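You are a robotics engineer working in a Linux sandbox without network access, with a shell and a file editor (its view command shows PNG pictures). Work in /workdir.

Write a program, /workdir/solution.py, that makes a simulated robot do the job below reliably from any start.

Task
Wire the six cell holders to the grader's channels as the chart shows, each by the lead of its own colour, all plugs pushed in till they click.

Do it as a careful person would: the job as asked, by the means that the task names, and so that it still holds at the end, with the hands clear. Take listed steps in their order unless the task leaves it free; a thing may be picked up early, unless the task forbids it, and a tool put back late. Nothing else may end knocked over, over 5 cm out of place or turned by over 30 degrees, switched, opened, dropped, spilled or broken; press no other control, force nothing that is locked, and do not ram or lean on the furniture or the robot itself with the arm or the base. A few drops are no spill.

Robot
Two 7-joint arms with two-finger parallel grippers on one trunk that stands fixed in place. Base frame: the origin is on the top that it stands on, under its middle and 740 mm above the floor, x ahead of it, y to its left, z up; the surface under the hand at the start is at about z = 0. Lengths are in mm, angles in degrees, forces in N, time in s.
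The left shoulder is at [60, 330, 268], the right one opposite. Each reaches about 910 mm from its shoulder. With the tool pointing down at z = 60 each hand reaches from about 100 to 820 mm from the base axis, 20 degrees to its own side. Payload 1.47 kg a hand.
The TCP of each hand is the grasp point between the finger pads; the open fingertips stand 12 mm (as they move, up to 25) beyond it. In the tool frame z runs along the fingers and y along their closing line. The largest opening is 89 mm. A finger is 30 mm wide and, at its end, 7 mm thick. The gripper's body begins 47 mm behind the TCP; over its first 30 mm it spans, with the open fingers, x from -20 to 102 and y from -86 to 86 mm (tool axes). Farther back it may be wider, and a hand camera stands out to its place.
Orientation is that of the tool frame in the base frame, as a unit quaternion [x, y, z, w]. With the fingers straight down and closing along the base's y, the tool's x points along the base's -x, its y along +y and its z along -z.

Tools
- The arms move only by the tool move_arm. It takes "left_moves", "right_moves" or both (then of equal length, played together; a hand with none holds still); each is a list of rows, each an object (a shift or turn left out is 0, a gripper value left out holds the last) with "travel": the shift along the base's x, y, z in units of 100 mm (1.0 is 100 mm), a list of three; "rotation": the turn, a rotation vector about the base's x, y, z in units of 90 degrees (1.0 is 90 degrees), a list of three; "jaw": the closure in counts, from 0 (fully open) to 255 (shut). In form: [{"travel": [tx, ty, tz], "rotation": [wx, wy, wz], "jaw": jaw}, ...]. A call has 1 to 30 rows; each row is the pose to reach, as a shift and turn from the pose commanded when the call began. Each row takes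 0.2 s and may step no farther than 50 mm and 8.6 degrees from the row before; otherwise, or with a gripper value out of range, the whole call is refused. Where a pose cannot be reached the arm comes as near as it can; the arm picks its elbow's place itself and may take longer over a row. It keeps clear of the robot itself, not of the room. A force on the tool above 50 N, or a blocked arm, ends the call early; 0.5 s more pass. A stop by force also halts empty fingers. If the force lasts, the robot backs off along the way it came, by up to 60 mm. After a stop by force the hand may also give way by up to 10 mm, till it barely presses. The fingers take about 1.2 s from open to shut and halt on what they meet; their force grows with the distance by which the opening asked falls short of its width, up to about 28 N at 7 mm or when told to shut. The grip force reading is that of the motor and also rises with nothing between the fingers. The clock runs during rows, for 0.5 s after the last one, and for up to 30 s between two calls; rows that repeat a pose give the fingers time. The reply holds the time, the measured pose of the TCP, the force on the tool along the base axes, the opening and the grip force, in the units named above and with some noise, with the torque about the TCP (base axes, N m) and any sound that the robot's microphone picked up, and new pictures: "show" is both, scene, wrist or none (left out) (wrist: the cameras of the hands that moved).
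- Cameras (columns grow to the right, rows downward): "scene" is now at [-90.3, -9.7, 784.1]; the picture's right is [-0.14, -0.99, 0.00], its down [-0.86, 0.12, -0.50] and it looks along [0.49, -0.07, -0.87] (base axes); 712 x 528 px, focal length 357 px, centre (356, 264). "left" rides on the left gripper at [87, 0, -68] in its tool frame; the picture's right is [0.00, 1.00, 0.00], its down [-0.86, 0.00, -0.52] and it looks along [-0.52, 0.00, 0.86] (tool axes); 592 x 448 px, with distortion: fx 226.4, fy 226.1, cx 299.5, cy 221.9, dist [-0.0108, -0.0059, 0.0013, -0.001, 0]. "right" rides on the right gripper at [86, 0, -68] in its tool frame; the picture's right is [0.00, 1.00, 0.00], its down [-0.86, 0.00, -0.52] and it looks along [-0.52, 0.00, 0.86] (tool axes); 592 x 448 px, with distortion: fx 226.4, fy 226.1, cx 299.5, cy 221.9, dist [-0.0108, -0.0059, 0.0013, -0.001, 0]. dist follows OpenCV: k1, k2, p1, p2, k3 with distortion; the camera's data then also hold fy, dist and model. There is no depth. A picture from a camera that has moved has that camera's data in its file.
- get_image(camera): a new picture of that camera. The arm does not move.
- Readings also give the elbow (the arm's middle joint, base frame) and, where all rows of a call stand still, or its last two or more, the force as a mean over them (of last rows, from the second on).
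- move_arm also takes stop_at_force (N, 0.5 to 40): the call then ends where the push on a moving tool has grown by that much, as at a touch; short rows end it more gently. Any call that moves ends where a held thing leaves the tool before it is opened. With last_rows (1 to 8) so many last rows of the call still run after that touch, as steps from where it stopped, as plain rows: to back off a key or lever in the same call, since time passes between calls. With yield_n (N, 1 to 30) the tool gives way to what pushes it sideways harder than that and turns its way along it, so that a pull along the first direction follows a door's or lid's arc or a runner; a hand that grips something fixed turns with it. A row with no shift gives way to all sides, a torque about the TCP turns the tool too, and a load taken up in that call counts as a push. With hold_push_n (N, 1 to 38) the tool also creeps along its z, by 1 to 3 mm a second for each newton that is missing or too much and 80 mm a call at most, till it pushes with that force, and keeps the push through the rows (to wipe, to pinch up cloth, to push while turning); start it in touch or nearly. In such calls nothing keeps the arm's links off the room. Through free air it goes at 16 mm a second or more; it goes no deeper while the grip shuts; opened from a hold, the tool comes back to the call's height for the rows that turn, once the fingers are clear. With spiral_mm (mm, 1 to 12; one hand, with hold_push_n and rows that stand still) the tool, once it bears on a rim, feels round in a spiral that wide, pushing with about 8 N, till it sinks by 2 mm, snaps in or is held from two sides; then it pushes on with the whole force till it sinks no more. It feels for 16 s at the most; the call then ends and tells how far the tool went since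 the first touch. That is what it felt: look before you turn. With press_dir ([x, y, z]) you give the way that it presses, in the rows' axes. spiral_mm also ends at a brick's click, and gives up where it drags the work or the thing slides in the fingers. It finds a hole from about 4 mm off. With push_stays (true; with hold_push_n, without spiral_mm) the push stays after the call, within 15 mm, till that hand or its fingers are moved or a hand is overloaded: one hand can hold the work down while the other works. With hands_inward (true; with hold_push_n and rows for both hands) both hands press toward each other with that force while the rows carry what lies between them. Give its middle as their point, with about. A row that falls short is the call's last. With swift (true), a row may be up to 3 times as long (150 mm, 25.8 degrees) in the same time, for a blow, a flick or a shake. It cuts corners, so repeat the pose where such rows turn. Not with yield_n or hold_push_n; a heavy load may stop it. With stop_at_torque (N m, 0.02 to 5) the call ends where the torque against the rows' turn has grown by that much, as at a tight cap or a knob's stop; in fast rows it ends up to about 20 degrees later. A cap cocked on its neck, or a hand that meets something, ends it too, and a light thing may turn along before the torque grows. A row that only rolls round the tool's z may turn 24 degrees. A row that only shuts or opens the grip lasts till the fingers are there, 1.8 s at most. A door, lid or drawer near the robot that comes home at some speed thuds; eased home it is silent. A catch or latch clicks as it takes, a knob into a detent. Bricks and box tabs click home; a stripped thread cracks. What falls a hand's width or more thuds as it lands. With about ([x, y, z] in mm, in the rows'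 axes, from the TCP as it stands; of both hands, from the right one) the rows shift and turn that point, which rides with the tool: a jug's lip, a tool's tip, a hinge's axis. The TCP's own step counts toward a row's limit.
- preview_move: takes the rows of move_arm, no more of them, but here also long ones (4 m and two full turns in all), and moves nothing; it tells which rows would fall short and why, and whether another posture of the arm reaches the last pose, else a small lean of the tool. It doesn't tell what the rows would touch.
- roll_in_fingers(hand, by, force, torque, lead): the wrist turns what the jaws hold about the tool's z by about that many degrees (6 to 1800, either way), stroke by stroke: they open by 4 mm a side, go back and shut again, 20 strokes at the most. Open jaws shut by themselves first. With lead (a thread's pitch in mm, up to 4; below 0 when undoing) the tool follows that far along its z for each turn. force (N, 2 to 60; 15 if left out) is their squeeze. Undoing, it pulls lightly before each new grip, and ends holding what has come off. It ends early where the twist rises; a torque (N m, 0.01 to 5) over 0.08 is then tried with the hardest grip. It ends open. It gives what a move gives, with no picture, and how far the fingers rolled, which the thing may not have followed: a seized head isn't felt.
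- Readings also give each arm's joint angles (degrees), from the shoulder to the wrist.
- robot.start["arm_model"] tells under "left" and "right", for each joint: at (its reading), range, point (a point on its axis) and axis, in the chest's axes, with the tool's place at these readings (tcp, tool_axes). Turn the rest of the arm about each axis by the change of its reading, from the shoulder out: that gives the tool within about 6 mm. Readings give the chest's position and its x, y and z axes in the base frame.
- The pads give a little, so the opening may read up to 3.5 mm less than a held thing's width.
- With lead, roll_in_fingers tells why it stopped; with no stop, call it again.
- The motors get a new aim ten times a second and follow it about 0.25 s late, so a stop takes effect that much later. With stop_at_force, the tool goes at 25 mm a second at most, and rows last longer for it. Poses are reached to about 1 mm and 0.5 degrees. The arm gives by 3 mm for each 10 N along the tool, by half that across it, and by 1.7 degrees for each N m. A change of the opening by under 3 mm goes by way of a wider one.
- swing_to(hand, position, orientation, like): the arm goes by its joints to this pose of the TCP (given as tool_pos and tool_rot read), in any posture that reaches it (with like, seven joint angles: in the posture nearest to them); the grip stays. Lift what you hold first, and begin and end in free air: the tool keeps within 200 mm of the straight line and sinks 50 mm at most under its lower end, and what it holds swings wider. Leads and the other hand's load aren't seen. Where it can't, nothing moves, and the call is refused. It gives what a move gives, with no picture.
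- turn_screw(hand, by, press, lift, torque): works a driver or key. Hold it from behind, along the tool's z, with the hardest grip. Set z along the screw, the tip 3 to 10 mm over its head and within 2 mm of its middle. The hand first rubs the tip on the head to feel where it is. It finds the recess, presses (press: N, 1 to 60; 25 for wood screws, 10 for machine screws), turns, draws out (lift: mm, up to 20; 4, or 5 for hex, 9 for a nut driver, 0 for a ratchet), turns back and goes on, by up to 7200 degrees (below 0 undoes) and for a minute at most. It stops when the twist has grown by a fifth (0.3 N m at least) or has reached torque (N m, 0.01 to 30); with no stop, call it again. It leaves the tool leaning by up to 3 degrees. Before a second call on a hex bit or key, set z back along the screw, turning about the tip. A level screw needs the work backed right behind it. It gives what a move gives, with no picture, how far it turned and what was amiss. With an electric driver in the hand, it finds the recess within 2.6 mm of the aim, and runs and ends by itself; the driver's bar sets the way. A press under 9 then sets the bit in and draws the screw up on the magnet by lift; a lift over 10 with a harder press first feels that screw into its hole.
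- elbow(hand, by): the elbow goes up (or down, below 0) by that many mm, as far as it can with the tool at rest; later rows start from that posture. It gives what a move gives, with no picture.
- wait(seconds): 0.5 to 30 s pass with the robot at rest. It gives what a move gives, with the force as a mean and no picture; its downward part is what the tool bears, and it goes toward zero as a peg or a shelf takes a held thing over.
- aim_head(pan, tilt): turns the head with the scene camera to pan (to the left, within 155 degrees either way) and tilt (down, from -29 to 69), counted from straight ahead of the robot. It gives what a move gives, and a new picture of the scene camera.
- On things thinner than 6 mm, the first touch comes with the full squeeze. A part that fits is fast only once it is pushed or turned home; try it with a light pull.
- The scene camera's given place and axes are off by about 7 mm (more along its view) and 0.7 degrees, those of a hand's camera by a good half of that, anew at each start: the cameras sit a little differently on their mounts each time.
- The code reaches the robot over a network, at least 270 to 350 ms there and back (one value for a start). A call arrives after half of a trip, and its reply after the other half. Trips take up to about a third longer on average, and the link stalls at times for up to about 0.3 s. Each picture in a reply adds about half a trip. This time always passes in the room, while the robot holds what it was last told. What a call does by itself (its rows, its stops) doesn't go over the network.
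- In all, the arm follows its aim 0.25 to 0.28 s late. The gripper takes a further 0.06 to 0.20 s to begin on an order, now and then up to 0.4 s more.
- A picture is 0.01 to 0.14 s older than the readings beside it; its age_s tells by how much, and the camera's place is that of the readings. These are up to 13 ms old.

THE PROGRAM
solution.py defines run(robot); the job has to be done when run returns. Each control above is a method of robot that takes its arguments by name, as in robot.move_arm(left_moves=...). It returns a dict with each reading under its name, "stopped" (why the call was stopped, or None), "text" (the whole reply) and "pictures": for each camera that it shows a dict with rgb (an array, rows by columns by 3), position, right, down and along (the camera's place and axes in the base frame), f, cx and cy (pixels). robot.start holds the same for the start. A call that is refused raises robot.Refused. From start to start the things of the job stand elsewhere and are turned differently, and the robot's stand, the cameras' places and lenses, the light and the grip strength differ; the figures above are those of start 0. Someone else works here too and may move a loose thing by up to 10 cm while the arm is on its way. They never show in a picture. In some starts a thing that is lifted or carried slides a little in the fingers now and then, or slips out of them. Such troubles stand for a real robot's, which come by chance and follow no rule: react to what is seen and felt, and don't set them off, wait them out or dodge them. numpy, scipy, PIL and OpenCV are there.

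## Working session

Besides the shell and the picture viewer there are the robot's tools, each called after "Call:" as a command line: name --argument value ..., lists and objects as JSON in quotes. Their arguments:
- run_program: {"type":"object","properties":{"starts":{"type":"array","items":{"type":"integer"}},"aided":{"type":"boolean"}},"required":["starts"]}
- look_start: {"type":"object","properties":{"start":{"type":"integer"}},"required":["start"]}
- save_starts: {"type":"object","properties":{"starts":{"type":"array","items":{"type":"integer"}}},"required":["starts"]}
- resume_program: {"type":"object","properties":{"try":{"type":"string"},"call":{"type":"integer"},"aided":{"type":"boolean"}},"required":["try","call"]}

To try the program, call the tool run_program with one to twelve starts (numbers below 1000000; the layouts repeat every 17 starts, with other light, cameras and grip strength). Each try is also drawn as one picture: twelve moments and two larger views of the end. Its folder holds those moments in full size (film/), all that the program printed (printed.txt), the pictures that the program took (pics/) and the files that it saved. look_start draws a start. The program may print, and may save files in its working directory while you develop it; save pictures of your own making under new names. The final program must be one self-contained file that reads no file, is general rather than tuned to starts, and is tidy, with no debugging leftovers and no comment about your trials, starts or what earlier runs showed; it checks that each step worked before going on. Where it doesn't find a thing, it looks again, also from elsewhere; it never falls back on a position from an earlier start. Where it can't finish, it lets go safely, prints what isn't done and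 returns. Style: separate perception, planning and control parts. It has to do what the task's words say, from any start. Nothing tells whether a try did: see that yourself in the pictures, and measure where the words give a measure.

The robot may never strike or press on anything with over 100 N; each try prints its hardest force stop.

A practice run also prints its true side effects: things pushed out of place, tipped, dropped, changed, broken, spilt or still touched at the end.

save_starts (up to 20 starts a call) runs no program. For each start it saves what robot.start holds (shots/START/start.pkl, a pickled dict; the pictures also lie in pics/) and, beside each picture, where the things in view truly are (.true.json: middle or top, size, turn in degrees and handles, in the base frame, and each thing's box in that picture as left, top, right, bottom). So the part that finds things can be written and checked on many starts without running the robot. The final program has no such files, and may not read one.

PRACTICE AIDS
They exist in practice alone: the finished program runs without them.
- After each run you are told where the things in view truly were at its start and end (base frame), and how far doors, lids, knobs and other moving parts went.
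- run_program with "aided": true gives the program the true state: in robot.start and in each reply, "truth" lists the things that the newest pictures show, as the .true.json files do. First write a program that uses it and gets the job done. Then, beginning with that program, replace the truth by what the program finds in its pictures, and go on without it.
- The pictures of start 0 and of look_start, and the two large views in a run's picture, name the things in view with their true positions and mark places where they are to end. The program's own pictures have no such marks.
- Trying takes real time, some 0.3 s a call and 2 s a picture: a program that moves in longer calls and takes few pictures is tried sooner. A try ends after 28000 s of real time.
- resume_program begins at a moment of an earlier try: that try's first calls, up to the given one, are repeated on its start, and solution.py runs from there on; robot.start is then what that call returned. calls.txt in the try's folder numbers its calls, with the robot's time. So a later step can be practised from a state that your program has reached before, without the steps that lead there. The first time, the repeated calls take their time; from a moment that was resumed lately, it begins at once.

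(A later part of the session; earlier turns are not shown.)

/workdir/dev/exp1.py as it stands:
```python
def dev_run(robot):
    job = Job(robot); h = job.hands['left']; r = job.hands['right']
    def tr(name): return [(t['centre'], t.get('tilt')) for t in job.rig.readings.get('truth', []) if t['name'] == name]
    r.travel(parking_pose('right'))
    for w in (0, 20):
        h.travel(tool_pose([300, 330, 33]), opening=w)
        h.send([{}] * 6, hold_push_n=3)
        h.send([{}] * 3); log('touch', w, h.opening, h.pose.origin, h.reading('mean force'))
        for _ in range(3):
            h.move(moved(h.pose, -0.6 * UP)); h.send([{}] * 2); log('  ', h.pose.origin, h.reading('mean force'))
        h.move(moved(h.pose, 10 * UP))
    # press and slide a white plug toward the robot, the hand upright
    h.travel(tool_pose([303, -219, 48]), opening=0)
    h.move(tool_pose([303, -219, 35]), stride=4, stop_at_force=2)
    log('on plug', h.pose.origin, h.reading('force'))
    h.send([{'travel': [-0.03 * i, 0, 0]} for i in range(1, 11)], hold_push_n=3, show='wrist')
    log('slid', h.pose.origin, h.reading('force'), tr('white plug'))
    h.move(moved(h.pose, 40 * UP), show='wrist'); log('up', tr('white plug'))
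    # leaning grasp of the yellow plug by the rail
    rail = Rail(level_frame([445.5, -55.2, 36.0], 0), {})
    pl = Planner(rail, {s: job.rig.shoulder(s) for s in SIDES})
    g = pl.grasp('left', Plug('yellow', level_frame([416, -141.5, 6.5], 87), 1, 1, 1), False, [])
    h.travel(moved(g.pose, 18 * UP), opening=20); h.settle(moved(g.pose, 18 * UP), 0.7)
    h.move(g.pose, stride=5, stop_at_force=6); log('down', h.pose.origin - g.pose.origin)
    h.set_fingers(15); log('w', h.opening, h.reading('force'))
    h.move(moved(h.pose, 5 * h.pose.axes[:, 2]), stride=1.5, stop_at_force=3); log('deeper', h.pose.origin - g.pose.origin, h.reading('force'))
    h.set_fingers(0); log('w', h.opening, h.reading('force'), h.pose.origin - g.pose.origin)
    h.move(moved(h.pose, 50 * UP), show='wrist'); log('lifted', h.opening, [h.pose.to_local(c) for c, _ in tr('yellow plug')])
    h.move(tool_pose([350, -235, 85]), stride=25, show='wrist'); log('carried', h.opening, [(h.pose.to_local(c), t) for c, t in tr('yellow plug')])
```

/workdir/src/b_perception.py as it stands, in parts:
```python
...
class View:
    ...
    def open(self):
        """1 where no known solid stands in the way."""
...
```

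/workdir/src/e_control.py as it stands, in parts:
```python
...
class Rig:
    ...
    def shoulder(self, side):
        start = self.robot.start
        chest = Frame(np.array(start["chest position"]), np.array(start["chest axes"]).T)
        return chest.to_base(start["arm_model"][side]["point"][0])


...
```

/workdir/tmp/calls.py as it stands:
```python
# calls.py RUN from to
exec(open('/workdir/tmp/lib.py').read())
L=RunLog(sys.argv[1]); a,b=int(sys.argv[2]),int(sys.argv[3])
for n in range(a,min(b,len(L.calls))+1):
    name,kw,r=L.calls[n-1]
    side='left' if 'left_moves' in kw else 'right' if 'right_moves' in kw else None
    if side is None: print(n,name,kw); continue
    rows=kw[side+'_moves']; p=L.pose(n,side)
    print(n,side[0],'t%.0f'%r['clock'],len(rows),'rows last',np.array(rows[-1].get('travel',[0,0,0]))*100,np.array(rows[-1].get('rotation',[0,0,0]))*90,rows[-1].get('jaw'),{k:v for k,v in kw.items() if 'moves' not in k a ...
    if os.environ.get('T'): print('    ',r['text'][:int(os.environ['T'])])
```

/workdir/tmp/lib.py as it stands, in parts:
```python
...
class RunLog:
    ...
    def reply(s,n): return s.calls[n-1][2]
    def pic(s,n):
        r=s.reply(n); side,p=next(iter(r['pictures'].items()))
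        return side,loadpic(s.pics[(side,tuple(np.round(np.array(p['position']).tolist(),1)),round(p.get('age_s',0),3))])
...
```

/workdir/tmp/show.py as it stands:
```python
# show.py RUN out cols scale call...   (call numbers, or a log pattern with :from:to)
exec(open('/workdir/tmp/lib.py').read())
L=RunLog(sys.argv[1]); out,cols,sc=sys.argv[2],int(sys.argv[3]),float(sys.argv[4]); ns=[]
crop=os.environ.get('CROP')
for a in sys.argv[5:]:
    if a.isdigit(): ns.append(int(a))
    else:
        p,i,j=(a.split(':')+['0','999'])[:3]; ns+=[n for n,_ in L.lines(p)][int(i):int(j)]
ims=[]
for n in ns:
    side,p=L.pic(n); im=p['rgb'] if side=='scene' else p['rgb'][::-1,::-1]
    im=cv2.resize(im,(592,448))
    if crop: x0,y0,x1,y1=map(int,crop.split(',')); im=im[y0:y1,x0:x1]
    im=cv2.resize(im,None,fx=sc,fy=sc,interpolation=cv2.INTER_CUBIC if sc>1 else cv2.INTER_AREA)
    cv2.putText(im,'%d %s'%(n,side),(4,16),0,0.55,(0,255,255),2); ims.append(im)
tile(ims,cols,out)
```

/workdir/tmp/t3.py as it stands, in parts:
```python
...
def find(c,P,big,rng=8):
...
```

```bash
cd /workdir && python - <<'EOF'
exec(open('/workdir/tmp/lib.py').read())
L=RunLog('runs/011_start0')
for n in (191,192,193,194):
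    t=L.reply(n)['text']; print(n, t[t.find('right_elbow'):]); print({k:v for k,v in L.reply(n).items() if not k.startswith(('left','right')) and k not in('text','pictures','truth')})
print(L.start['arm_model']['right'])
print(L.start['arm_model']['left'])
EOF
J=1 W=20 python tmp/calls.py runs/011_start0 1 186 | grep -E "^[0-9]+ r" | awk '{print}' | sed -E 's/rows last.*->//' | cut -c1-170
```

```text
191 right_elbow: [116.3, -326.2, 560.2]
right hand out of reach, approached as far as the arm can: row 11, 12, 13, 14, 15 (row 11: joint 7 at its end (1 is at the shoulder); short by 0.0 mm and 0.0 degrees)
right joints allow a turn about the tool's z of: [350.0, 0.0]
the right tool went since the first touch: [6.2, 0.0, 0.2]
chest position: [-0.1, 0.0, 267.9]
chest axes: [[1.0, 0.0, 0.0], [0.0, 1.0, 0.0], [0.0, 0.0, 1.0]]
head pan, tilt: [-5.1, 55.0]
heard: snap
stopped in row 15 (right hand): it sank and bears again, or is held from two sides; the commanded pose is now the measured one
{'stopped': 'stopped in row 15 (right hand): it sank and bears again, or is held from two sides; the commanded pose is now the measured one', 'clock': 507.9, 'the right tool went since the first touch': [6.2, 0.0, 0.2], 'chest position': [-0.1, 0.0, 267.9], 'chest axes': [[1.0, 0.0, 0.0], [0.0, 1.0, 0.0], [0.0, 0.0, 1.0]], 'head pan, tilt': [-5.1, 55.0], 'heard': 'snap', 'stopped in row 15 (right hand)': 'it sank and bears again, or is held from two sides; the commanded pose is now the measured one'}
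192 right_elbow: [116.3, -326.2, 560.2]
right joints allow a turn about the tool's z of: [350.0, 0.0]
chest position: [-0.1, 0.0, 267.9]
chest axes: [[1.0, 0.0, 0.0], [0.0, 1.0, 0.0], [0.0, 0.0, 1.0]]
head pan, tilt: [-5.1, 55.0]
{'stopped': None, 'clock': 509.4, 'chest position': [-0.1, 0.0, 267.9], 'chest axes': [[1.0, 0.0, 0.0], [0.0, 1.0, 0.0], [0.0, 0.0, 1.0]], 'head pan, tilt': [-5.1, 55.0]}
193 right_elbow: [116.3, -326.2, 560.2]
right hand out of reach, approached as far as the arm can: row 1 (row 1: joint 7 at its end (1 is at the shoulder); short by 24.0 mm and 0.0 degrees)
right joints allow a turn about the tool's z of: [350.0, 0.0]
chest position: [-0.1, 0.0, 267.9]
chest axes: [[1.0, 0.0, 0.0], [0.0, 1.0, 0.0], [0.0, 0.0, 1.0]]
head pan, tilt: [-5.1, 55.0]
{'stopped': None, 'clock': 510.5, 'chest position': [-0.1, 0.0, 267.9], 'chest axes': [[1.0, 0.0, 0.0], [0.0, 1.0, 0.0], [0.0, 0.0, 1.0]], 'head pan, tilt': [-5.1, 55.0]}
194 right_elbow: [116.3, -326.2, 560.2]
right hand out of reach, approached as far as the arm can: row 1 (row 1: joint 7 at its end (1 is at the shoulder); short by 37.0 mm and 0.0 degrees)
right joints allow a turn about the tool's z of: [350.0, 0.0]
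chest position: [-0.1, 0.0, 267.9]
chest axes: [[1.0, 0.0, 0.0], [0.0, 1.0, 0.0], [0.0, 0.0, 1.0]]
head pan, tilt: [-5.1, 55.0]
{'stopped': None, 'clock': 512.0, 'chest position': [-0.1, 0.0, 267.9], 'chest axes': [[1.0, 0.0, 0.0], [0.0, 1.0, 0.0], [0.0, 0.0, 1.0]], 'head pan, tilt': [-5.1, 55.0]}
{'at': [64.77, -28.26, -25.06, 115.35, -11.58, 90.6, -137.73], 'range': [[-175.0, 175.0], [-116.0, 118.0], [-175.0, 175.0], [-3.0, 181.0], [-175.0, 175.0], [-95.0, 178.0], [-175.0, 175.0]], 'point': [[60.0, -330.0, 0.0], [60.0, -330.0, 0.0], [0.9, -455.5, 258.1], [38.9, -427.1, 280.6], [302.2, -208.8, 360.1], [302.2, -208.8, 360.1], [358.4, -157.7, 263.1]], 'axis': [[0.0, 0.0, 1.0], [-0.9046, 0.4262, 0.0], [-0.2018, -0.4283, 0.8808], [-0.6604, 0.7236, 0.2005], [0.74, 0.6725, 0.0104], [-0.6726, 0.7401, -0.0001], [0.0001, -0.0001, -1.0]], 'slides': [False, False, False, False, False, False, False], 'tcp': [358.4, -157.7, 113.3], 'tool_axes': [[-1.0, 0.0001, -0.0001], [0.0001, 1.0, -0.0001], [0.0001, -0.0001, -1.0]]}
{'at': [61.75, -30.59, -24.43, 125.15, -12.24, 83.31, -138.15], 'range': [[-175.0, 175.0], [-116.0, 118.0], [-175.0, 175.0], [-3.0, 181.0], [-175.0, 175.0], [-95.0, 178.0], [-175.0, 175.0]], 'point': [[60.0, 330.0, 0.0], [60.0, 330.0, 0.0], [-10.6, 461.4, 252.3], [28.0, 435.4, 276.6], [299.0, 214.8, 311.9], [299.0, 214.8, 311.9], [355.6, 164.1, 214.8]], 'axis': [[0.0, 0.0, -1.0], [0.8809, 0.4733, 0.0], [0.2409, -0.4483, -0.8608], [0.6336, 0.7445, -0.2105], [-0.7398, 0.6626, 0.1166], [0.6672, 0.7449, 0.0], [0.0, -0.0001, 1.0]], 'slides': [False, False, False, False, False, False, False], 'tcp': [355.6, 164.1, 65.0], 'tool_axes': [[-1.0, 0.0, 0.0], [0.0, 1.0, 0.0001], [0.0, 0.0001, -1.0]]}
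2 r t7 9  [ 291.6 -468.6  320. ] [-24.8   0.2   0. ] w 89.1 F [-0.2, 0.2, -0.6]   [  38  -63  -38  134  -34  101 -144]
11 r t34 13  [349.2 -52.7 148. ] [-0.2  9.6 -0.2] w 89.1 F [0.2, -0.2, -0.5]   [  72  -12  -26  144  -18   42 -120]
12 r t36 4  [395.4 -93.3  78.4] [ 0.  -0.   0.3] w 89.1 F [0.0, 0.2, -0.3]   [  69    4  -34  141    4   36 -148]
13 r t38 5  [ 371.6 -142.3  102.3] [ 0.2 28.2 -0.2] w 89.1 F [0.5, 1.1, 0.6]   [ 56 -17 -25 162 -70  22 -87]
14 r t42 13  [381.9 -47.1 118.2] [-55.   -0.1   0.1] w 89.1 F [0.5, 1.3, -0.2]   [ 66   2 -25 135   1  43 -84]
15 r t44 7  [ 384.3 -120.6  114.3] [-25.2 -13.8  -0.3] w 89.1 F [0.9, -0.2, 0.0]   [  58    0  -30  136   14   53 -136]
16 r t47 7  [ 400.4 -292.4   84.7] [ 0.1  4.9 -0. ] w 89.1 F [0.2, 0.4, 0.6]   [  46  -16  -42  157  -21   31 -158]
17 r t52 2  [ 400.8 -291.3  130.2] [ 0.1  4.9 -0. ] w 89.1 F [0.9, -0.3, -0.3]   [  43  -24  -38  154  -23   42 -156]
18 r t55 7  [321.1 -58.6 253.5] [-0.  -7.1 -0.1] w 89.1 F [0.0, -0.2, -0.5]   [  61  -15  -16  127    1   73 -134]
19 r t60 9  [ 287.4 -467.3  319.6] [-25.    0.2   0.2] w 89.1 F [0.3, 0.9, 0.0]   [  32  -60  -36  135  -31   98 -148]
34 r t102 13  [322.1 -32.1  75.7] [-96.2   0.1   0.1] w 27.6 F [0.6, 0.0, 0.2]   [ 37   2  11 143  -1  35 -34]
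35 r t104 3  [323.1 -35.   44.2] [-98.6   0.1   0.1] w 27.6 F [-0.7, 0.1, 0.1]   [ 37   7  11 144  -3  29 -31]
36 r t106 1  [323.3 -32.5  42.6] [-99.1   0.1   0.1] w 27.6 F [0.1, -0.5, -1.2]   [ 37   7  11 144  -3  29 -30]
37 r t107 4  [322.9 -33.4  25.5] [-99.1   0.1   0.1] w 27.6 F [1.0, -0.1, 0.5]   [ 37  10  10 144  -4  26 -29]
38 r t109 1  [323.3 -32.9  25.8] [-99.1  -0.3  -0.2] w 13.1 F [0.0, 0.3, -0.5]   [ 37  10  11 144  -4  26 -30]
39 r t113 18  [355.    9.4  85. ] [-0.3  0.  -0.2] w 13.1 F [-0.5, 0.9, 0.1]   [  31   10   18  132   -5   39 -127]
40 r t115 4  [412.    8.5  59.2] [0.2 0.1 0.2] w 13.1 F [-0.3, 0.4, -1.0]   [  32   19   12  124   -6   38 -132]
41 r t116 1  [410.8   9.7  55.3] [0.2 0.  0.2] w 13.1 F [-1.1, -0.8, 0.6]   [  32   19   12  124   -6   37 -132]
42 r t121 15  [424.2   9.6  56.2] [ 0.3 -2.9 -1. ] w 13.1 F [-1.4, -0.2, -0.3] snap stopped in row 15 (r [  30   22   13  119   -5   42 -134]
43 r t122 1  [424.3   9.7  56.2] [ 0.3 -2.9 -1. ] w 26.0 F [0.4, 0.1, -0.3]   [  30   22   13  119   -5   42 -134]
44 r t124 3  [423.7   9.7 129.8] [ 0.3 -2.9 -0.9] w 26.0 F [-0.2, 0.5, -0.2]   [  29   14   14  116   -3   53 -136]
45 r t125 5  [318.6 -67.8 252.8] [ 0.  -6.7  0.2] w 88.9 F [0.0, 0.4, -0.1]   [  27  -17   14  129    9   73 -143]
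46 r t132 20  [ 406.5 -149.2   77.4] [-96.1  -0.1  21.8] w 19.3 F [-1.1, -0.6, 0.1]   [-32 -11  62 159 -22  10 -31]
47 r t134 3  [ 407.5 -148.    47.6] [-93.   -0.1  21.9] w 19.3 F [-0.3, -1.3, 0.9]   [-71 -11 100 158 -32   2 -25]
48 r t135 1  [ 408.5 -146.9   45.4] [-93.   -0.1  21.9] w 19.3 F [0.6, 0.1, 0.6]   [-74 -11 102 158 -31   1 -26]
49 r t137 4  [ 408.1 -147.9   29.9] [-93.   -0.   22.4] w 19.3 F [-0.2, -0.1, -0.4]   [-84 -16 113 158 -29  -3 -26]
50 r t138 1  [ 407.9 -148.1   30.3] [-93.1  -0.   22.3] w 14.3 F [-1.2, -0.4, 1.9]   [-83 -15 112 158 -29  -3 -26]
51 r t143 19  [ 352.8 -234.    83.6] [-179.9    0.     0.2] w 13.9 F [-0.1, 0.8, -0.1]   [-19 -20  40 160  21  38   3]
52 r t146 5  [ 328.6 -163.7   46.7] [-179.8   -0.1   -0.2] w 13.9 F [-0.5, 0.6, -0.9]   [-19 -11  55 160  20  28  17]
53 r t148 4  [ 328.8 -165.2   33.2] [-180.3   -0.1   -0.1] w 13.9 F [-0.4, -0.3, 0.1]  stopped in row 4 (ri [-22  -7  57 160  14  24  22]
54 r t149 1  [ 328.6 -166.    33.3] [-180.3   -0.1   -0.1] w 26.3 F [-0.2, 0.3, -0.7]   [-22  -7  57 160  14  24  21]
55 r t151 4  [ 328.2 -165.6  130.6] [-180.3   -0.2   -0.2] w 26.3 F [-1.1, 0.1, -1.0]   [-11 -30  43 155  26  50  11]
56 r t155 13  [ 322.3 -117.4  194.3] [-86.3  -3.5   0.4] w 89.2 F [0.0, 0.2, 0.8]   [ 12 -28  24 147  16  58 -69]
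57 r t158 13  [318.9 -72.1 252.7] [-0.  -7.  -0.3] w 89.2 F [0.6, 0.7, -0.6]   [  26  -17   14  129    9   74 -143]
58 r t164 9  [ 293.1 -469.7  316.9] [-25.1  -0.1   0.1] w 89.2 F [0.0, -0.1, 0.0]   [  10  -48  -26  136  -19   89 -163]
71 r t202 13  [ 375.9 -147.4   77.6] [-95.9  -0.2   0.1] w 27.9 F [0.1, -0.1, 0.0]   [ 11  -4  19 150   3  34 -56]
72 r t204 3  [ 375.7 -145.8   40.2] [-93.2   0.3  -0.4] w 27.9 F [0.2, -0.3, 0.6]   [ 11   3  19 150  -2  28 -55]
73 r t205 1  [ 376.4 -146.2   43.4] [-92.8  -0.2   0.2] w 27.9 F [-0.1, -0.1, 0.4]   [ 11   2  19 151  -1  27 -56]
74 r t206 4  [ 376.8 -146.5   27. ] [-93.2   0.4  -0.1] w 27.9 F [-0.6, 0.4, 0.2]   [ 11   6  18 150  -5  24 -53]
75 r t208 1  [ 376.7 -146.5   27.2] [-93.2   0.4  -0.1] w 13.4 F [0.4, -0.1, 0.5]   [ 11   6  18 150  -5  24 -53]
76 r t212 16  [ 352.8 -234.3   84. ] [-179.8   -0.1    0. ] w 13.4 F [0.6, 0.2, -0.8]   [ -3 -17  23 160  11  36  10]
77 r t214 4  [ 409.8 -236.5   61.4] [-180.2   -0.     0. ] w 13.4 F [0.0, -0.2, -0.1]   [ -8  -2  23 151   1  31  14]
78 r t215 1  [ 408.4 -234.7   55.4] [-179.8   -0.1   -0.1] w 13.4 F [0.2, -0.1, -0.4]   [ -8  -1  23 151   1  30  14]
79 r t216 1  [ 408.6 -235.1   56.5] [-179.8   -0.1   -0.1] w 13.4 F [-0.9, 0.4, 0.1]   [ -8  -1  23 151   1  30  14]
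80 r t220 15  [ 425.  -234.9   57. ] [-180.     2.5    0.3] w 13.0 F [-1.5, 0.7, -0.9] snap stopped in row 15 (r [ -8   3  22 146  -1  34  16]
81 r t222 1  [ 425.  -234.9   57. ] [-180.1    2.5    0.3] w 26.0 F [0.4, 0.8, 0.2]   [ -8   3  22 146  -1  34  16]
82 r t223 3  [ 424.1 -234.9  129.6] [-180.     2.4    0.3] w 26.0 F [0.0, -0.6, -0.8]   [ -7  -8  22 142   5  48  11]
83 r t227 14  [ 367.3 -142.7  196.9] [-83.   -2.5   0.1] w 88.7 F [0.5, 0.5, 0.4]   [ 14 -21  15 142   9  57 -74]
84 r t230 13  [319.7 -64.7 250.8] [ 0.1 -7.1 -0.3] w 88.7 F [-1.0, -0.3, 0.6]   [  32  -16   10  128    8   73 -141]
85 r t234 9  [ 291.3 -468.   320.2] [-25.    0.2   0.2] w 88.7 F [0.4, 0.9, 0.3]   [   9  -48  -26  136  -19   89 -163]
88 r t247 15  [308.1  43.8  77. ] [-75.2  -0.1  -0.1] w 28.2 F [0.0, 0.0, 0.1]   [ 20  12  37 132 -12  38 -40]
89 r t250 3  [308.9  45.7  40.8] [-74.7  -0.2   0. ] w 28.2 F [0.7, 0.2, -0.5]   [ 22  18  34 132 -18  34 -36]
90 r t251 1  [310.2  48.1  42.4] [-75.2  -0.2   0. ] w 28.2 F [-0.2, -0.4, 0.4]   [ 22  18  34 132 -18  34 -35]
91 r t252 1  [309.4  47.1  43.1] [-74.7   0.3   0.2] w 28.2 F [0.2, 0.3, -0.1]   [ 22  18  34 132 -18  34 -35]
92 r t254 4  [310.   47.1  27.3] [-75.2   0.1  -0.2] w 28.2 F [-1.2, -0.6, -0.1]   [ 24  21  32 132 -21  32 -33]
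93 r t256 1  [310.3  47.3  27.3] [-75.2   0.1  -0.3] w 13.0 F [0.1, -0.1, -0.2]   [ 23  21  32 132 -20  32 -34]
94 r t260 15  [ 353.7 -121.1   82.8] [-0.   0.1  0.3] w 13.2 F [0.8, -0.5, -0.2]   [   5   -7   31  150    6   35 -149]
95 r t262 4  [ 409.  -118.3   62.7] [-0.  -0.1 -0.2] w 13.2 F [-0.5, 0.5, -0.5]   [   3    6   28  141   -6   33 -144]
96 r t263 1  [ 409.7 -120.3   58. ] [ 0.  -0.1  0.3] w 13.2 F [0.1, 0.7, -0.6]   [   2    7   28  142   -6   32 -145]
97 r t264 1  [ 410.7 -119.6   58.4] [-0.  -0.1 -0.2] w 13.2 F [0.2, 0.3, -0.4]   [   3    7   28  141   -7   33 -144]
98 r t268 15  [ 424.2 -119.4   58.2] [ 0.2 -2.6 -0.5] w 13.0 F [-1.0, -0.4, -0.3] snap stopped in row 15 (r [   2   11   27  136   -7   37 -146]
99 r t269 1  [ 424.2 -119.3   58.1] [ 0.2 -2.6 -0.5] w 25.8 F [-0.1, 0.6, 0.5]   [   2   11   27  136   -7   37 -146]
100 r t271 3  [ 422.8 -119.3  130.6] [ 0.2 -2.5 -0.5] w 25.8 F [-0.1, 0.0, -0.8]   [   1    0   29  134    1   49 -151]
101 r t273 5  [321.2 -56.8 249.7] [-0.2 -7.2 -0.1] w 88.8 F [0.4, 0.0, 0.6]   [   8  -17   32  127   14   74 -146]
102 r t278 9  [ 288.2 -469.5  321.7] [-24.6   0.2   0. ] w 88.8 F [0.3, -0.3, -0.1]   [   9  -49  -26  136  -19   90 -164]
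146 r t391 13  [313.2 -35.7  76.8] [-71.9   0.2  -0.1] w 28.8 F [-0.2, 0.1, 0.5]   [ 16   0  34 145   0  35 -58]
147 r t393 3  [313.  -39.   45.8] [-71.9  -0.3   0.2] w 20.4 F [-0.3, 0.3, -0.3]   [ 16   6  33 147  -6  28 -55]
148 r t394 1  [314.  -38.2  46.2] [-71.9   0.2  -0. ] w 20.4 F [0.1, 0.2, 0.4]   [ 16   6  32 146  -7  29 -54]
149 r t395 1  [313.  -37.   44.9] [-72.4   0.2  -0. ] w 20.4 F [0.5, 0.1, -0.2]   [ 16   6  32 146  -7  29 -53]
150 r t397 4  [314.5 -36.1  30.7] [-72.   -0.3   0.1] w 20.4 F [-0.3, -0.9, 0.5]   [ 16   9  31 146 -10  26 -51]
151 r t398 1  [314.4 -36.   30.9] [-72.   -0.3   0.1] w 13.3 F [0.7, 0.8, 0.4]   [ 16   9  31 146 -10  26 -51]
152 r t403 19  [318.6 -62.4  83.8] [-80.7  -0.5   0.3] w 13.3 F [1.0, 3.1, -1.0]  stopped in row 5 (ri [ 14  -5  32 148   5  35 -57]
153 r t408 16  [279.4 -86.1  43.8] [-179.7    0.5   -0.3] w 13.3 F [1.3, 0.6, 0.3] pop  [  5  -6  44 158  10  26  40]
154 r t409 3  [279.1 -85.6  30.7] [-180.    -0.1   -0.2] w 13.3 F [-0.3, -0.3, 0.8]  stopped in row 3 (ri [  4  -2  45 158   4  23  46]
155 r t411 1  [279.2 -85.5  30.7] [-180.    -0.1   -0.2] w 26.1 F [0.1, 0.3, 0.6]   [  4  -2  45 158   4  23  46]
156 r t413 4  [279.4 -86.  131.1] [-180.    -0.2   -0.3] w 26.1 F [-1.2, 1.4, 0.7]   [ 11 -24  38 153  20  48  33]
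157 r t416 13  [299.9 -34.2 193. ] [-86.3  -3.6   0.1] w 89.1 F [0.2, 0.5, -0.4]   [ 27 -18  22 140  11  54 -52]
158 r t419 13  [318.7  12.6 251.6] [ 0.2 -6.9  0. ] w 89.1 F [0.3, -0.1, 0.1]   [  36   -5   14  118    7   72 -133]
159 r t423 11  [ 288.8 -472.4  319. ] [-25.4  -0.2   0.2] w 89.1 F [0.2, -0.3, 0.6]   [   9  -48  -27  136  -19   89 -164]
162 r t432 9  [ 427.7 -301.9  130.9] [ 0.2  0.1 -0.2] w 89.1 F [-0.1, -0.4, -0.4]   [  32  -12  -27  146   -8   45 -169]
163 r t436 7  [ 291.6 -472.   318.8] [-25.    0.2   0.2] w 89.1 F [0.1, -0.4, -0.1]   [  10  -48  -27  136  -20   89 -163]
179 r t472 17  [320.1 -54.6  76.3] [-129.1   -0.2   -0.1] w 27.5 F [-0.5, 0.5, -0.3]   [ -4  -2  51 147   3  34  -7]
180 r t474 2  [319.2 -54.3 130.9] [-129.1   -0.3   -0. ] w 27.5 F [0.1, 0.5, 0.2]   [ -1 -13  48 144  14  46 -15]
181 r t479 20  [319.4   9.1 251.8] [ 0.2 -6.8  0. ] w 88.5 F [-0.1, -0.3, -0.5]   [  18   -6   30  118    9   72 -135]
182 r t484 8  [260.5  19.8  75.1] [-27.   -0.4   0. ] w 28.4 F [-0.4, 0.2, -0.4]   [ 21   4  39 142  -4  35 -90]
183 r t486 3  [262.3  21.8  43.7] [-27.    0.4  -0.1] w 28.4 F [-0.1, 0.1, 0.9]   [ 19  11  40 142 -15  31 -82]
184 r t486 1  [263.2  21.9  42.5] [-27.   -0.    0.1] w 28.4 F [0.4, 1.1, -0.2]   [ 18  11  40 142 -14  30 -82]
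185 r t488 4  [262.7  20.9  26.7] [-27.  -0.   0.] w 28.4 F [-0.6, -0.3, 0.3]   [ 20  14  38 142 -19  28 -79]
186 r t490 1  [262.8  20.8  26.8] [-27.  -0.   0.] w 13.1 F [0.3, 0.7, 0.5]   [ 20  14  38 142 -19  28 -79]
```

```bash
cd /workdir && python tmp/show.py runs/011_start0 tmp/a.png 2 1.3 144 146 158 162 && python tmp/show.py runs/011_start1 tmp/b.png 2 1.3 129 131 142 145 && python tmp/show.py runs/011_start2 tmp/c.png 2 1.3 115 116 121 128; python tmp/calls.py runs/011_start1 129 146;  python tmp/calls.py runs/011_start2 115 130
```

```text
129 l t366 8 rows last [-108.4 -293.7  121.5] [0.4 4.  0.1] 0 {'show': 'wrist'} -> [ 314.7 -149.4  252.9] [ 0.  -6.9  0.2] w 88.6 F [-0.2, 0.2, -0.3]   
130 l t371 13 rows last [-24.7 619.4  67.1] [ 1.3 -6.8 25. ] None {} -> [293.5 471.6 318.1] [25.1 -0.4 -0.6] w 88.6 F [0.0, 0.2, 0.5]   
131 r t374 13 rows last [ -29.1  416.8 -241.9] [ -0.2  -0.4 -38.3] 175 {'show': 'wrist'} -> [259.9 -49.   76.2] [-62.9   0.2  -0. ] w 27.8 F [0.3, 1.0, -0.3]   
132 r t376 3 rows last [ -0.3  -3.4 -30.9] [ 0.2  0.  -0.1] 198 {} -> [258.9 -53.2  46.4] [-63.    0.1   0.1] w 19.6 F [0.5, 0.1, -0.1]   
133 r t377 1 rows last [ 0.7  0.8 -1.1] [0.1 0.1 0. ] None {} -> [259.4 -52.7  45. ] [-63.    0.1   0.1] w 19.6 F [-0.3, 0.9, 1.2]   
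134 r t379 4 rows last [  0.2   0.3 -15.7] [0.1 0.1 0. ] None {'stop_at_force': 5} -> [259.3 -53.6  28.9] [-62.9  -0.3  -0. ] w 19.6 F [0.1, 0.4, 2.5]   
135 r t380 1 rows last [0 0 0] [0 0 0] 255 {} -> [260.  -53.2  28.7] [-62.9  -0.4   0.3] w 12.8 F [1.5, 2.1, 2.0]   
136 r t386 20 rows last [  92.3 -369.4   55.3] [  -0.3    0.5 -117.1] None {'show': 'wrist', 'stop_at_force': 4} -> [ 277.8 -121.1   84.5] [-84.9  -0.5   0. ] w 13.3 F [1.3, 2.3, -0.6]  stopped in row 7 (right hand): the force on the tool changed 
137 r t391 15 rows last [-20.4   6.4 -41.6] [ -0.4   0.4 -95.1] None {} -> [ 256.5 -113.9   41.4] [-180.     0.2   -0.1] w 13.3 F [0.3, 1.9, 0.0] pop  
138 r t393 3 rows last [  0.9  -0.8 -14. ] [-0.1 -0.2 -0. ] None {'stop_at_force': 3} -> [ 257.2 -114.8   29. ] [-179.9    0.2   -0.1] w 13.3 F [0.4, 1.6, 1.2]   
139 r t394 1 rows last [0 0 0] [0 0 0] 181 {} -> [ 257.  -114.8   28.3] [-179.9    0.2   -0.2] w 25.7 F [0.7, 0.1, -0.4]   
140 r t396 4 rows last [  0.    0.  101.7] [ 0. -0.  0.] None {} -> [ 259.3 -115.4  131.3] [-180.    -0.1   -0.5] w 25.7 F [1.6, 3.1, -0.5]   
141 r t399 13 rows last [30.4  1.5 62.7] [ 2.7 -2.9 93.6] 0 {} -> [ 286.8 -114.2  192.2] [-86.3  -3.6   0.2] w 88.9 F [0.4, -0.7, 0.3]   
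142 r t403 13 rows last [31.   1.8 59.7] [ 2.4  2.8 86.3] 0 {'show': 'wrist'} -> [ 318.7 -112.3  252.3] [-0.2 -6.8 -0. ] w 88.9 F [-0.4, 0.4, -0.7]   
143 r t405 6 rows last [ 108.2   71.9 -124. ] [-0.  -6.8  0.2] 0 {'show': 'wrist'} -> [426.6 -39.7 129.5] [ 0.  -0.2  0.1] w 88.9 F [0.0, 0.3, -0.3]   
144 r t411 11 rows last [-136.6 -430.3  190.5] [ -0.2  -0.2 -25. ] None {} -> [ 289.5 -470.8  319.8] [-24.8   0.2  -0.2] w 88.9 F [0.8, 0.6, 0.9]   
145 l t414 14 rows last [  89.9 -482.6 -242.8] [  0.2  -0.3 -46.1] 175 {'show': 'wrist'} -> [382.3 -11.1  76.7] [-21.   -0.    0.1] w 27.5 F [0.6, -0.1, -0.1]   
146 l t416 3 rows last [  3.8  -0.9 -31.4] [-0.1  0.   6. ] 198 {} -> [387.5 -11.7  44.8] [-15.3  -0.    0.1] w 19.7 F [0.2, 0.1, 0.6]   
115 l t296 5 rows last [-103.6  -78.2  121.6] [-0.2  4.5  0.8] 0 {'show': 'wrist'} -> [321.7 -24.8 250.6] [-0.2 -7.  -0. ] w 88.6 F [0.2, -0.3, 0.6]   
116 l t302 18 rows last [ -24.9  -61.3 -174.1] [  6.4  -4.9 105.1] 175 {'show': 'wrist'} -> [295.8 -86.1  76.8] [105.3   0.1   0.1] w 27.7 F [0.7, 0.2, 0.7]   
117 l t304 3 rows last [  1.4  -1.2 -34.3] [-0.1 -0.1 -3.3] 175 {} -> [296.5 -87.2  43.8] [101.8   0.2  -0. ] w 27.7 F [-0.3, 0.2, -0.1]   
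118 l t306 1 rows last [ 0.7 -0.1 -1.3] [-0.2 -0.   0.2] None {} -> [296.7 -86.5  42.6] [101.9  -0.    0. ] w 27.7 F [-0.1, 0.8, 0.4]   
119 l t307 4 rows last [  0.5  -0.8 -16.1] [0.  0.  0.1] None {'stop_at_force': 5} -> [297.3 -88.8  25.7] [102.2  -0.    0. ] w 27.7 F [0.1, -0.3, -0.2]   
120 l t309 1 rows last [0 0 0] [0 0 0] 255 {} -> [297.3 -88.7  25.7] [102.2  -0.    0. ] w 13.4 F [0.4, -0.1, -0.8]   
121 l t313 18 rows last [ 54.9 284.1  58.3] [  -0.    -0.  -102.3] None {'show': 'wrist'} -> [353.1 194.2  82.8] [-0.2 -0.5 -0.1] w 13.4 F [0.0, -3.6, -0.2] pop  
122 l t315 4 rows last [ 53.6   1.1 -19.1] [ 0.1 -4.5  0.1] None {} -> [407.7 196.8  63.6] [-0.   4.1  0.1] w 13.4 F [-0.1, -0.1, -0.7]   
123 l t316 1 rows last [-1.  -1.5 -4.9] [-0.1  0.1 -0.2] None {} -> [407.5 195.1  59.2] [-0.   4.   0.1] w 13.4 F [-0.2, -0.1, 0.4]   
124 l t317 1 rows last [-0.8  0.2 -0.5] [-0.1  0.  -0.2] None {} -> [405.4 195.1  59.2] [-0.5  4.  -0.2] w 13.4 F [0.0, -1.9, -0.3]   
125 l t324 15 rows last [0 0 0] [0 0 0] None {'hold_push_n': 20, 'spiral_mm': 4} -> [422.6 194.1  54.8] [-0.2  0.6 -0.3] w 12.7 F [-1.0, 0.0, 0.5] snap stopped in row 15 (left hand): it sank and bears again, or i 
126 l t326 1 rows last [0 0 0] [0 0 0] 181 {} -> [422.6 194.1  54.7] [-0.2  0.6 -0.3] w 25.9 F [-0.5, 0.6, 0.5]   
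127 l t327 3 rows last [ 0.   0.  75.3] [0. 0. 0.] None {} -> [422.  195.9 130.2] [-0.2  0.7 -0.5] w 25.9 F [0.4, 0.2, -0.3]   
128 l t330 8 rows last [-104.5 -275.7  121.7] [0.5 7.7 0.2] 0 {'show': 'wrist'} -> [316.3 -83.8 255.1] [ 0.  -7.   0.3] w 88.3 F [-0.3, 0.3, 0.0]   
129 l t333 6 rows last [ 110.4   94.2 -126.6] [-0.4 -7.  -0.1] 0 {'show': 'wrist'} -> [429.8  12.9 126.8] [-0.1 -0.2 -0.1] w 88.3 F [-0.9, 0.9, -0.6]   
130 l t338 12 rows last [-139.8  457.1  193.2] [ 0.2 -0.2 25.1] None {} -> [287.4 471.3 317.3] [24.7  0.2 -0. ] w 88.3 F [0.0, 0.1, 0.3]   
```

View /workdir/tmp/a.png

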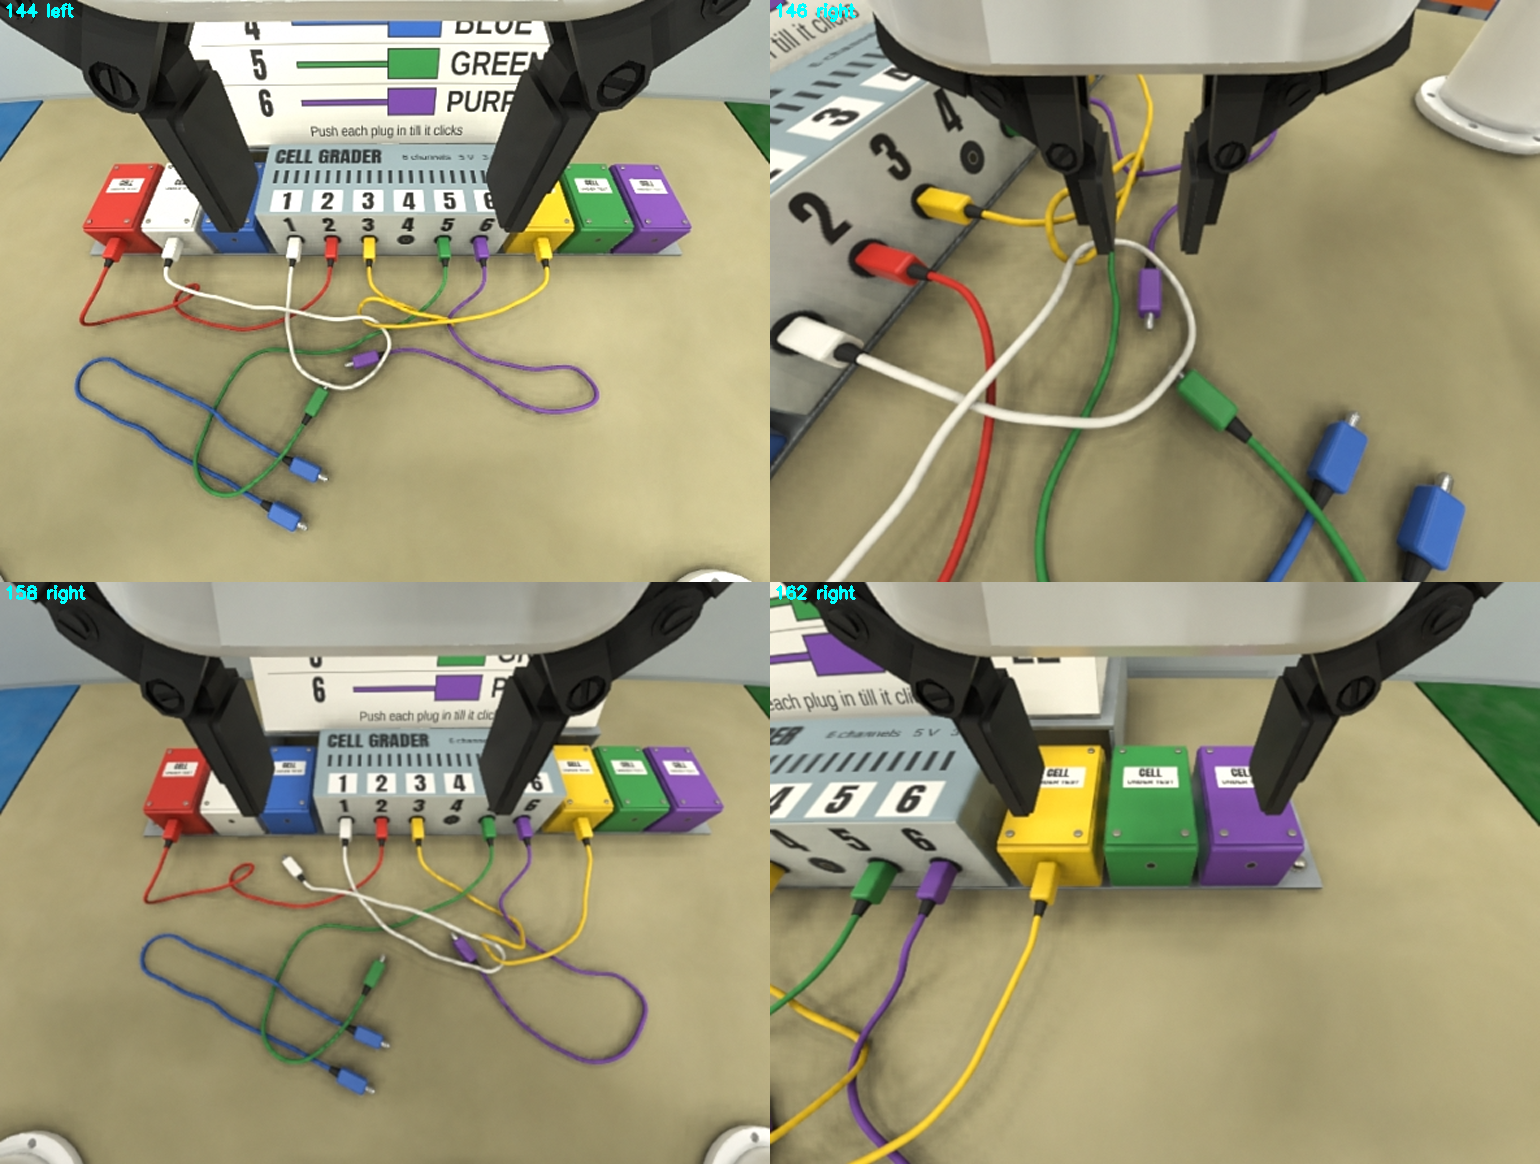

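View /workdir/tmp/b.png

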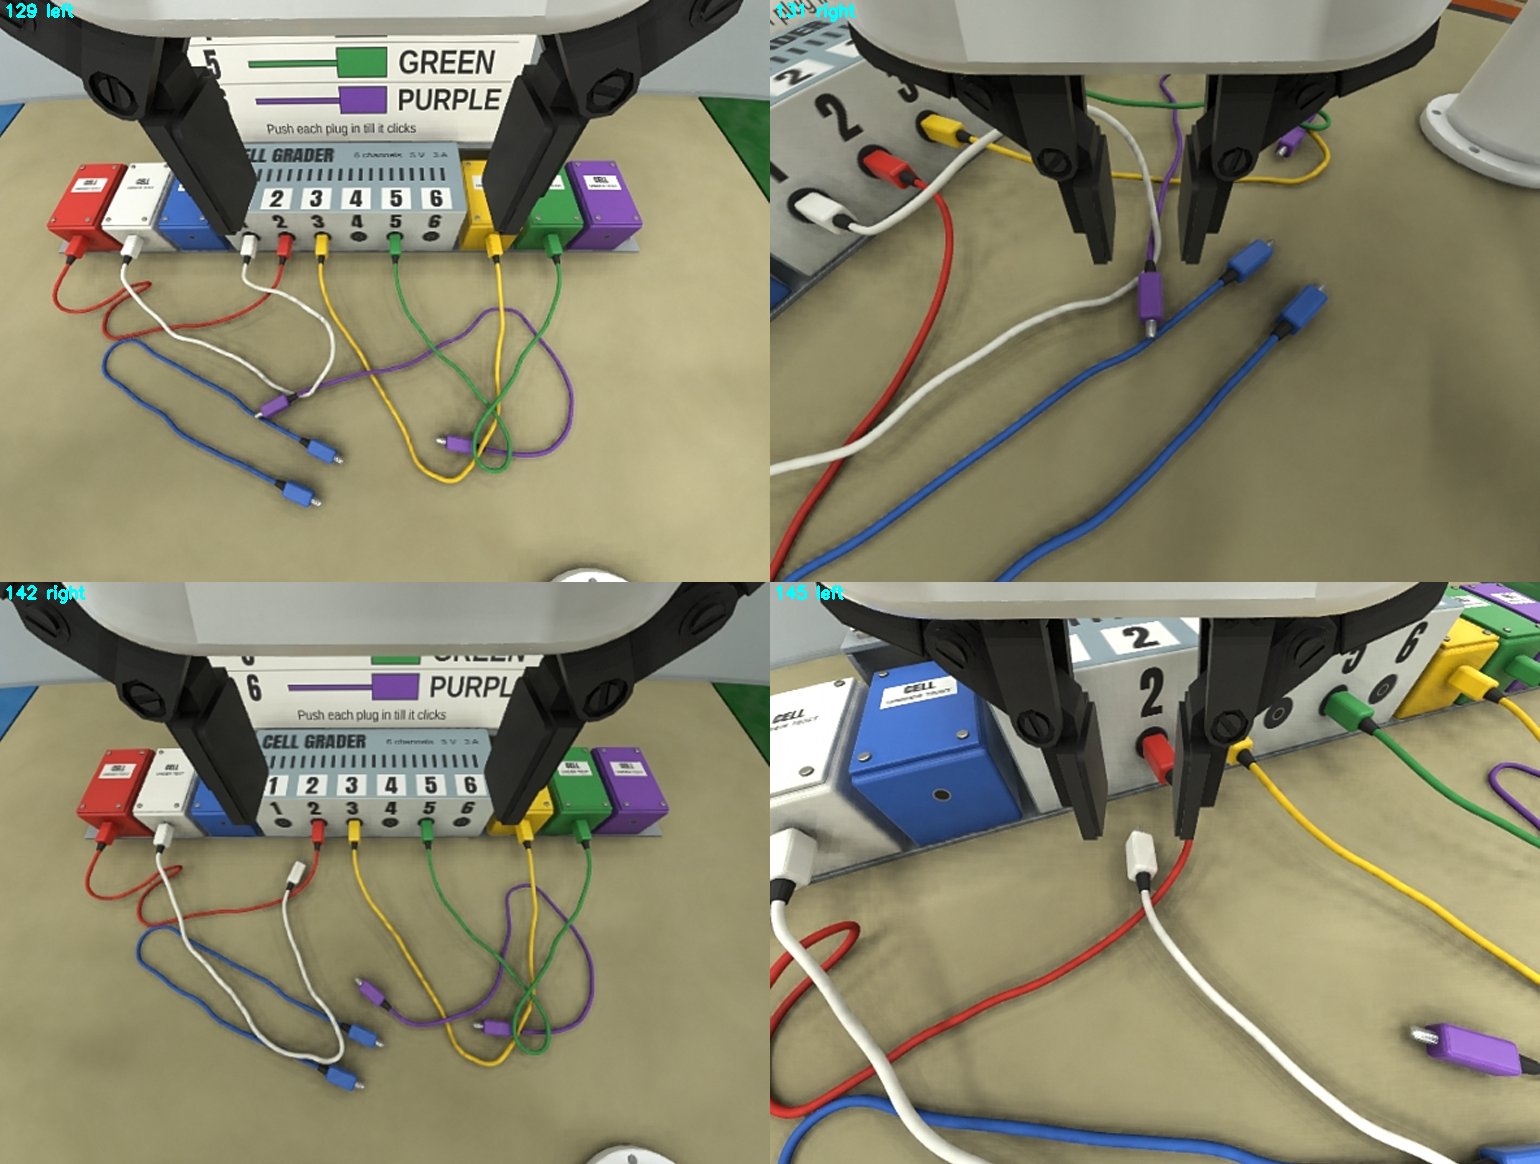

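View /workdir/tmp/c.png

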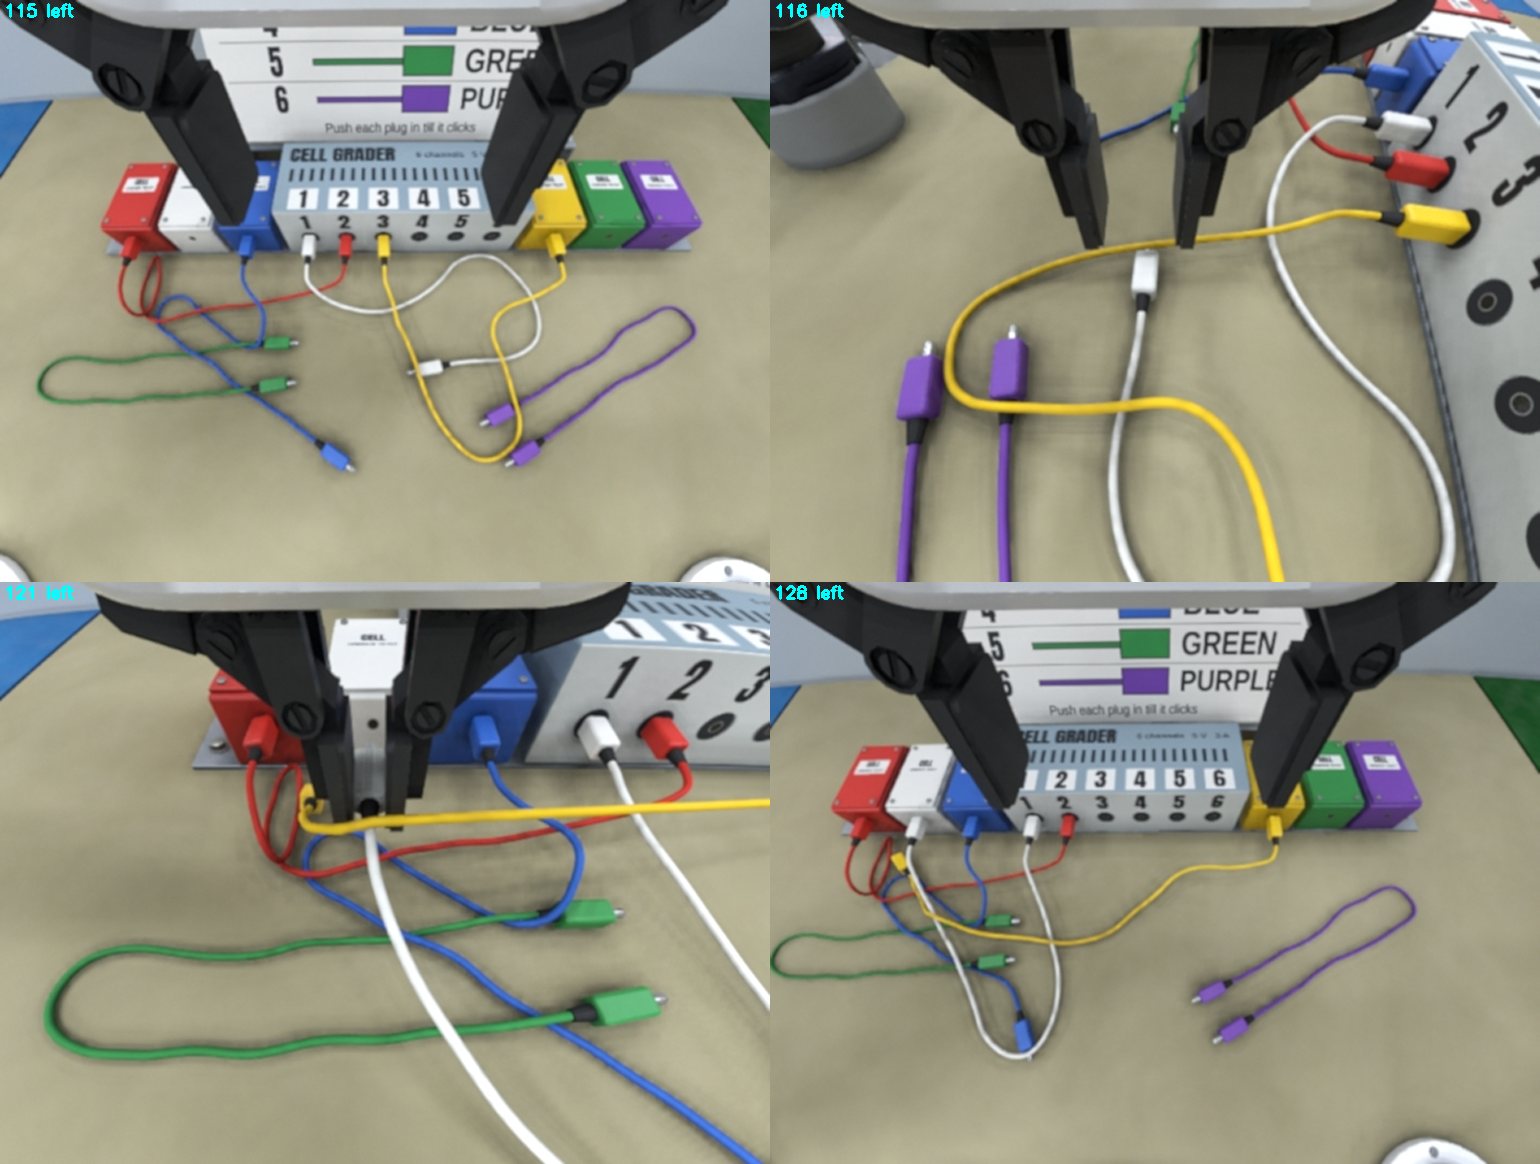

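```bash
cd /workdir && cat dev/exp1.py | head -40; python - <<'EOF'
exec(open('/workdir/tmp/lib.py').read())
L=RunLog('runs/011_start1')
last=None
for n in range(120,len(L.calls)+1):
    t=L.reply(n).get('truth') or []
    w=[(np.round(x['middle'],1).tolist()) for x in t if x['name']=='white plug' and x['middle'][1]>120 and x['middle'][2]>30]
    if w and w!=last: print(n,w); last=w
print([x for x in L.reply(233)['truth']][:3])
print(L.reply(137)['text'][-300:])
EOF
python tmp/show.py runs/011_start1 tmp/a.png 1 2.5 233 ; python tmp/show.py runs/011_start3 tmp/b.png 2 1.3 184 186 193 195
```

```text
def dev_run(robot):
    job = Job(robot); h = job.hands['left']; r = job.hands['right']
    def tr(name): return [(t['centre'], t.get('tilt')) for t in job.rig.readings.get('truth', []) if t['name'] == name]
    r.travel(parking_pose('right'))
    for w in (0, 20):
        h.travel(tool_pose([300, 330, 33]), opening=w)
        h.send([{}] * 6, hold_push_n=3)
        h.send([{}] * 3); log('touch', w, h.opening, h.pose.origin, h.reading('mean force'))
        for _ in range(3):
            h.move(moved(h.pose, -0.6 * UP)); h.send([{}] * 2); log('  ', h.pose.origin, h.reading('mean force'))
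        h.move(moved(h.pose, 10 * UP))
    # press and slide a white plug toward the robot, the hand upright
    h.travel(tool_pose([303, -219, 48]), opening=0)
    h.move(tool_pose([303, -219, 35]), stride=4, stop_at_force=2)
    log('on plug', h.pose.origin, h.reading('force'))
    h.send([{'travel': [-0.03 * i, 0, 0]} for i in range(1, 11)], hold_push_n=3, show='wrist')
    log('slid', h.pose.origin, h.reading('force'), tr('white plug'))
    h.move(moved(h.pose, 40 * UP), show='wrist'); log('up', tr('white plug'))
    # leaning grasp of the yellow plug by the rail
    rail = Rail(level_frame([445.5, -55.2, 36.0], 0), {})
    pl = Planner(rail, {s: job.rig.shoulder(s) for s in SIDES})
    g = pl.grasp('left', Plug('yellow', level_frame([416, -141.5, 6.5], 87), 1, 1, 1), False, [])
    h.travel(moved(g.pose, 18 * UP), opening=20); h.settle(moved(g.pose, 18 * UP), 0.7)
    h.move(g.pose, stride=5, stop_at_force=6); log('down', h.pose.origin - g.pose.origin)
    h.set_fingers(15); log('w', h.opening, h.reading('force'))
    h.move(moved(h.pose, 5 * h.pose.axes[:, 2]), stride=1.5, stop_at_force=3); log('deeper', h.pose.origin - g.pose.origin, h.reading('force'))
    h.set_fingers(0); log('w', h.opening, h.reading('force'), h.pose.origin - g.pose.origin)
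    h.move(moved(h.pose, 50 * UP), show='wrist'); log('lifted', h.opening, [h.pose.to_local(c) for c, _ in tr('yellow plug')])
    h.move(tool_pose([350, -235, 85]), stride=25, show='wrist'); log('carried', h.opening, [(h.pose.to_local(c), t) for c, t in tr('yellow plug')])Traceback (most recent call last):
  File "<stdin>", line 6, in <module>
KeyError: 'middle'
```

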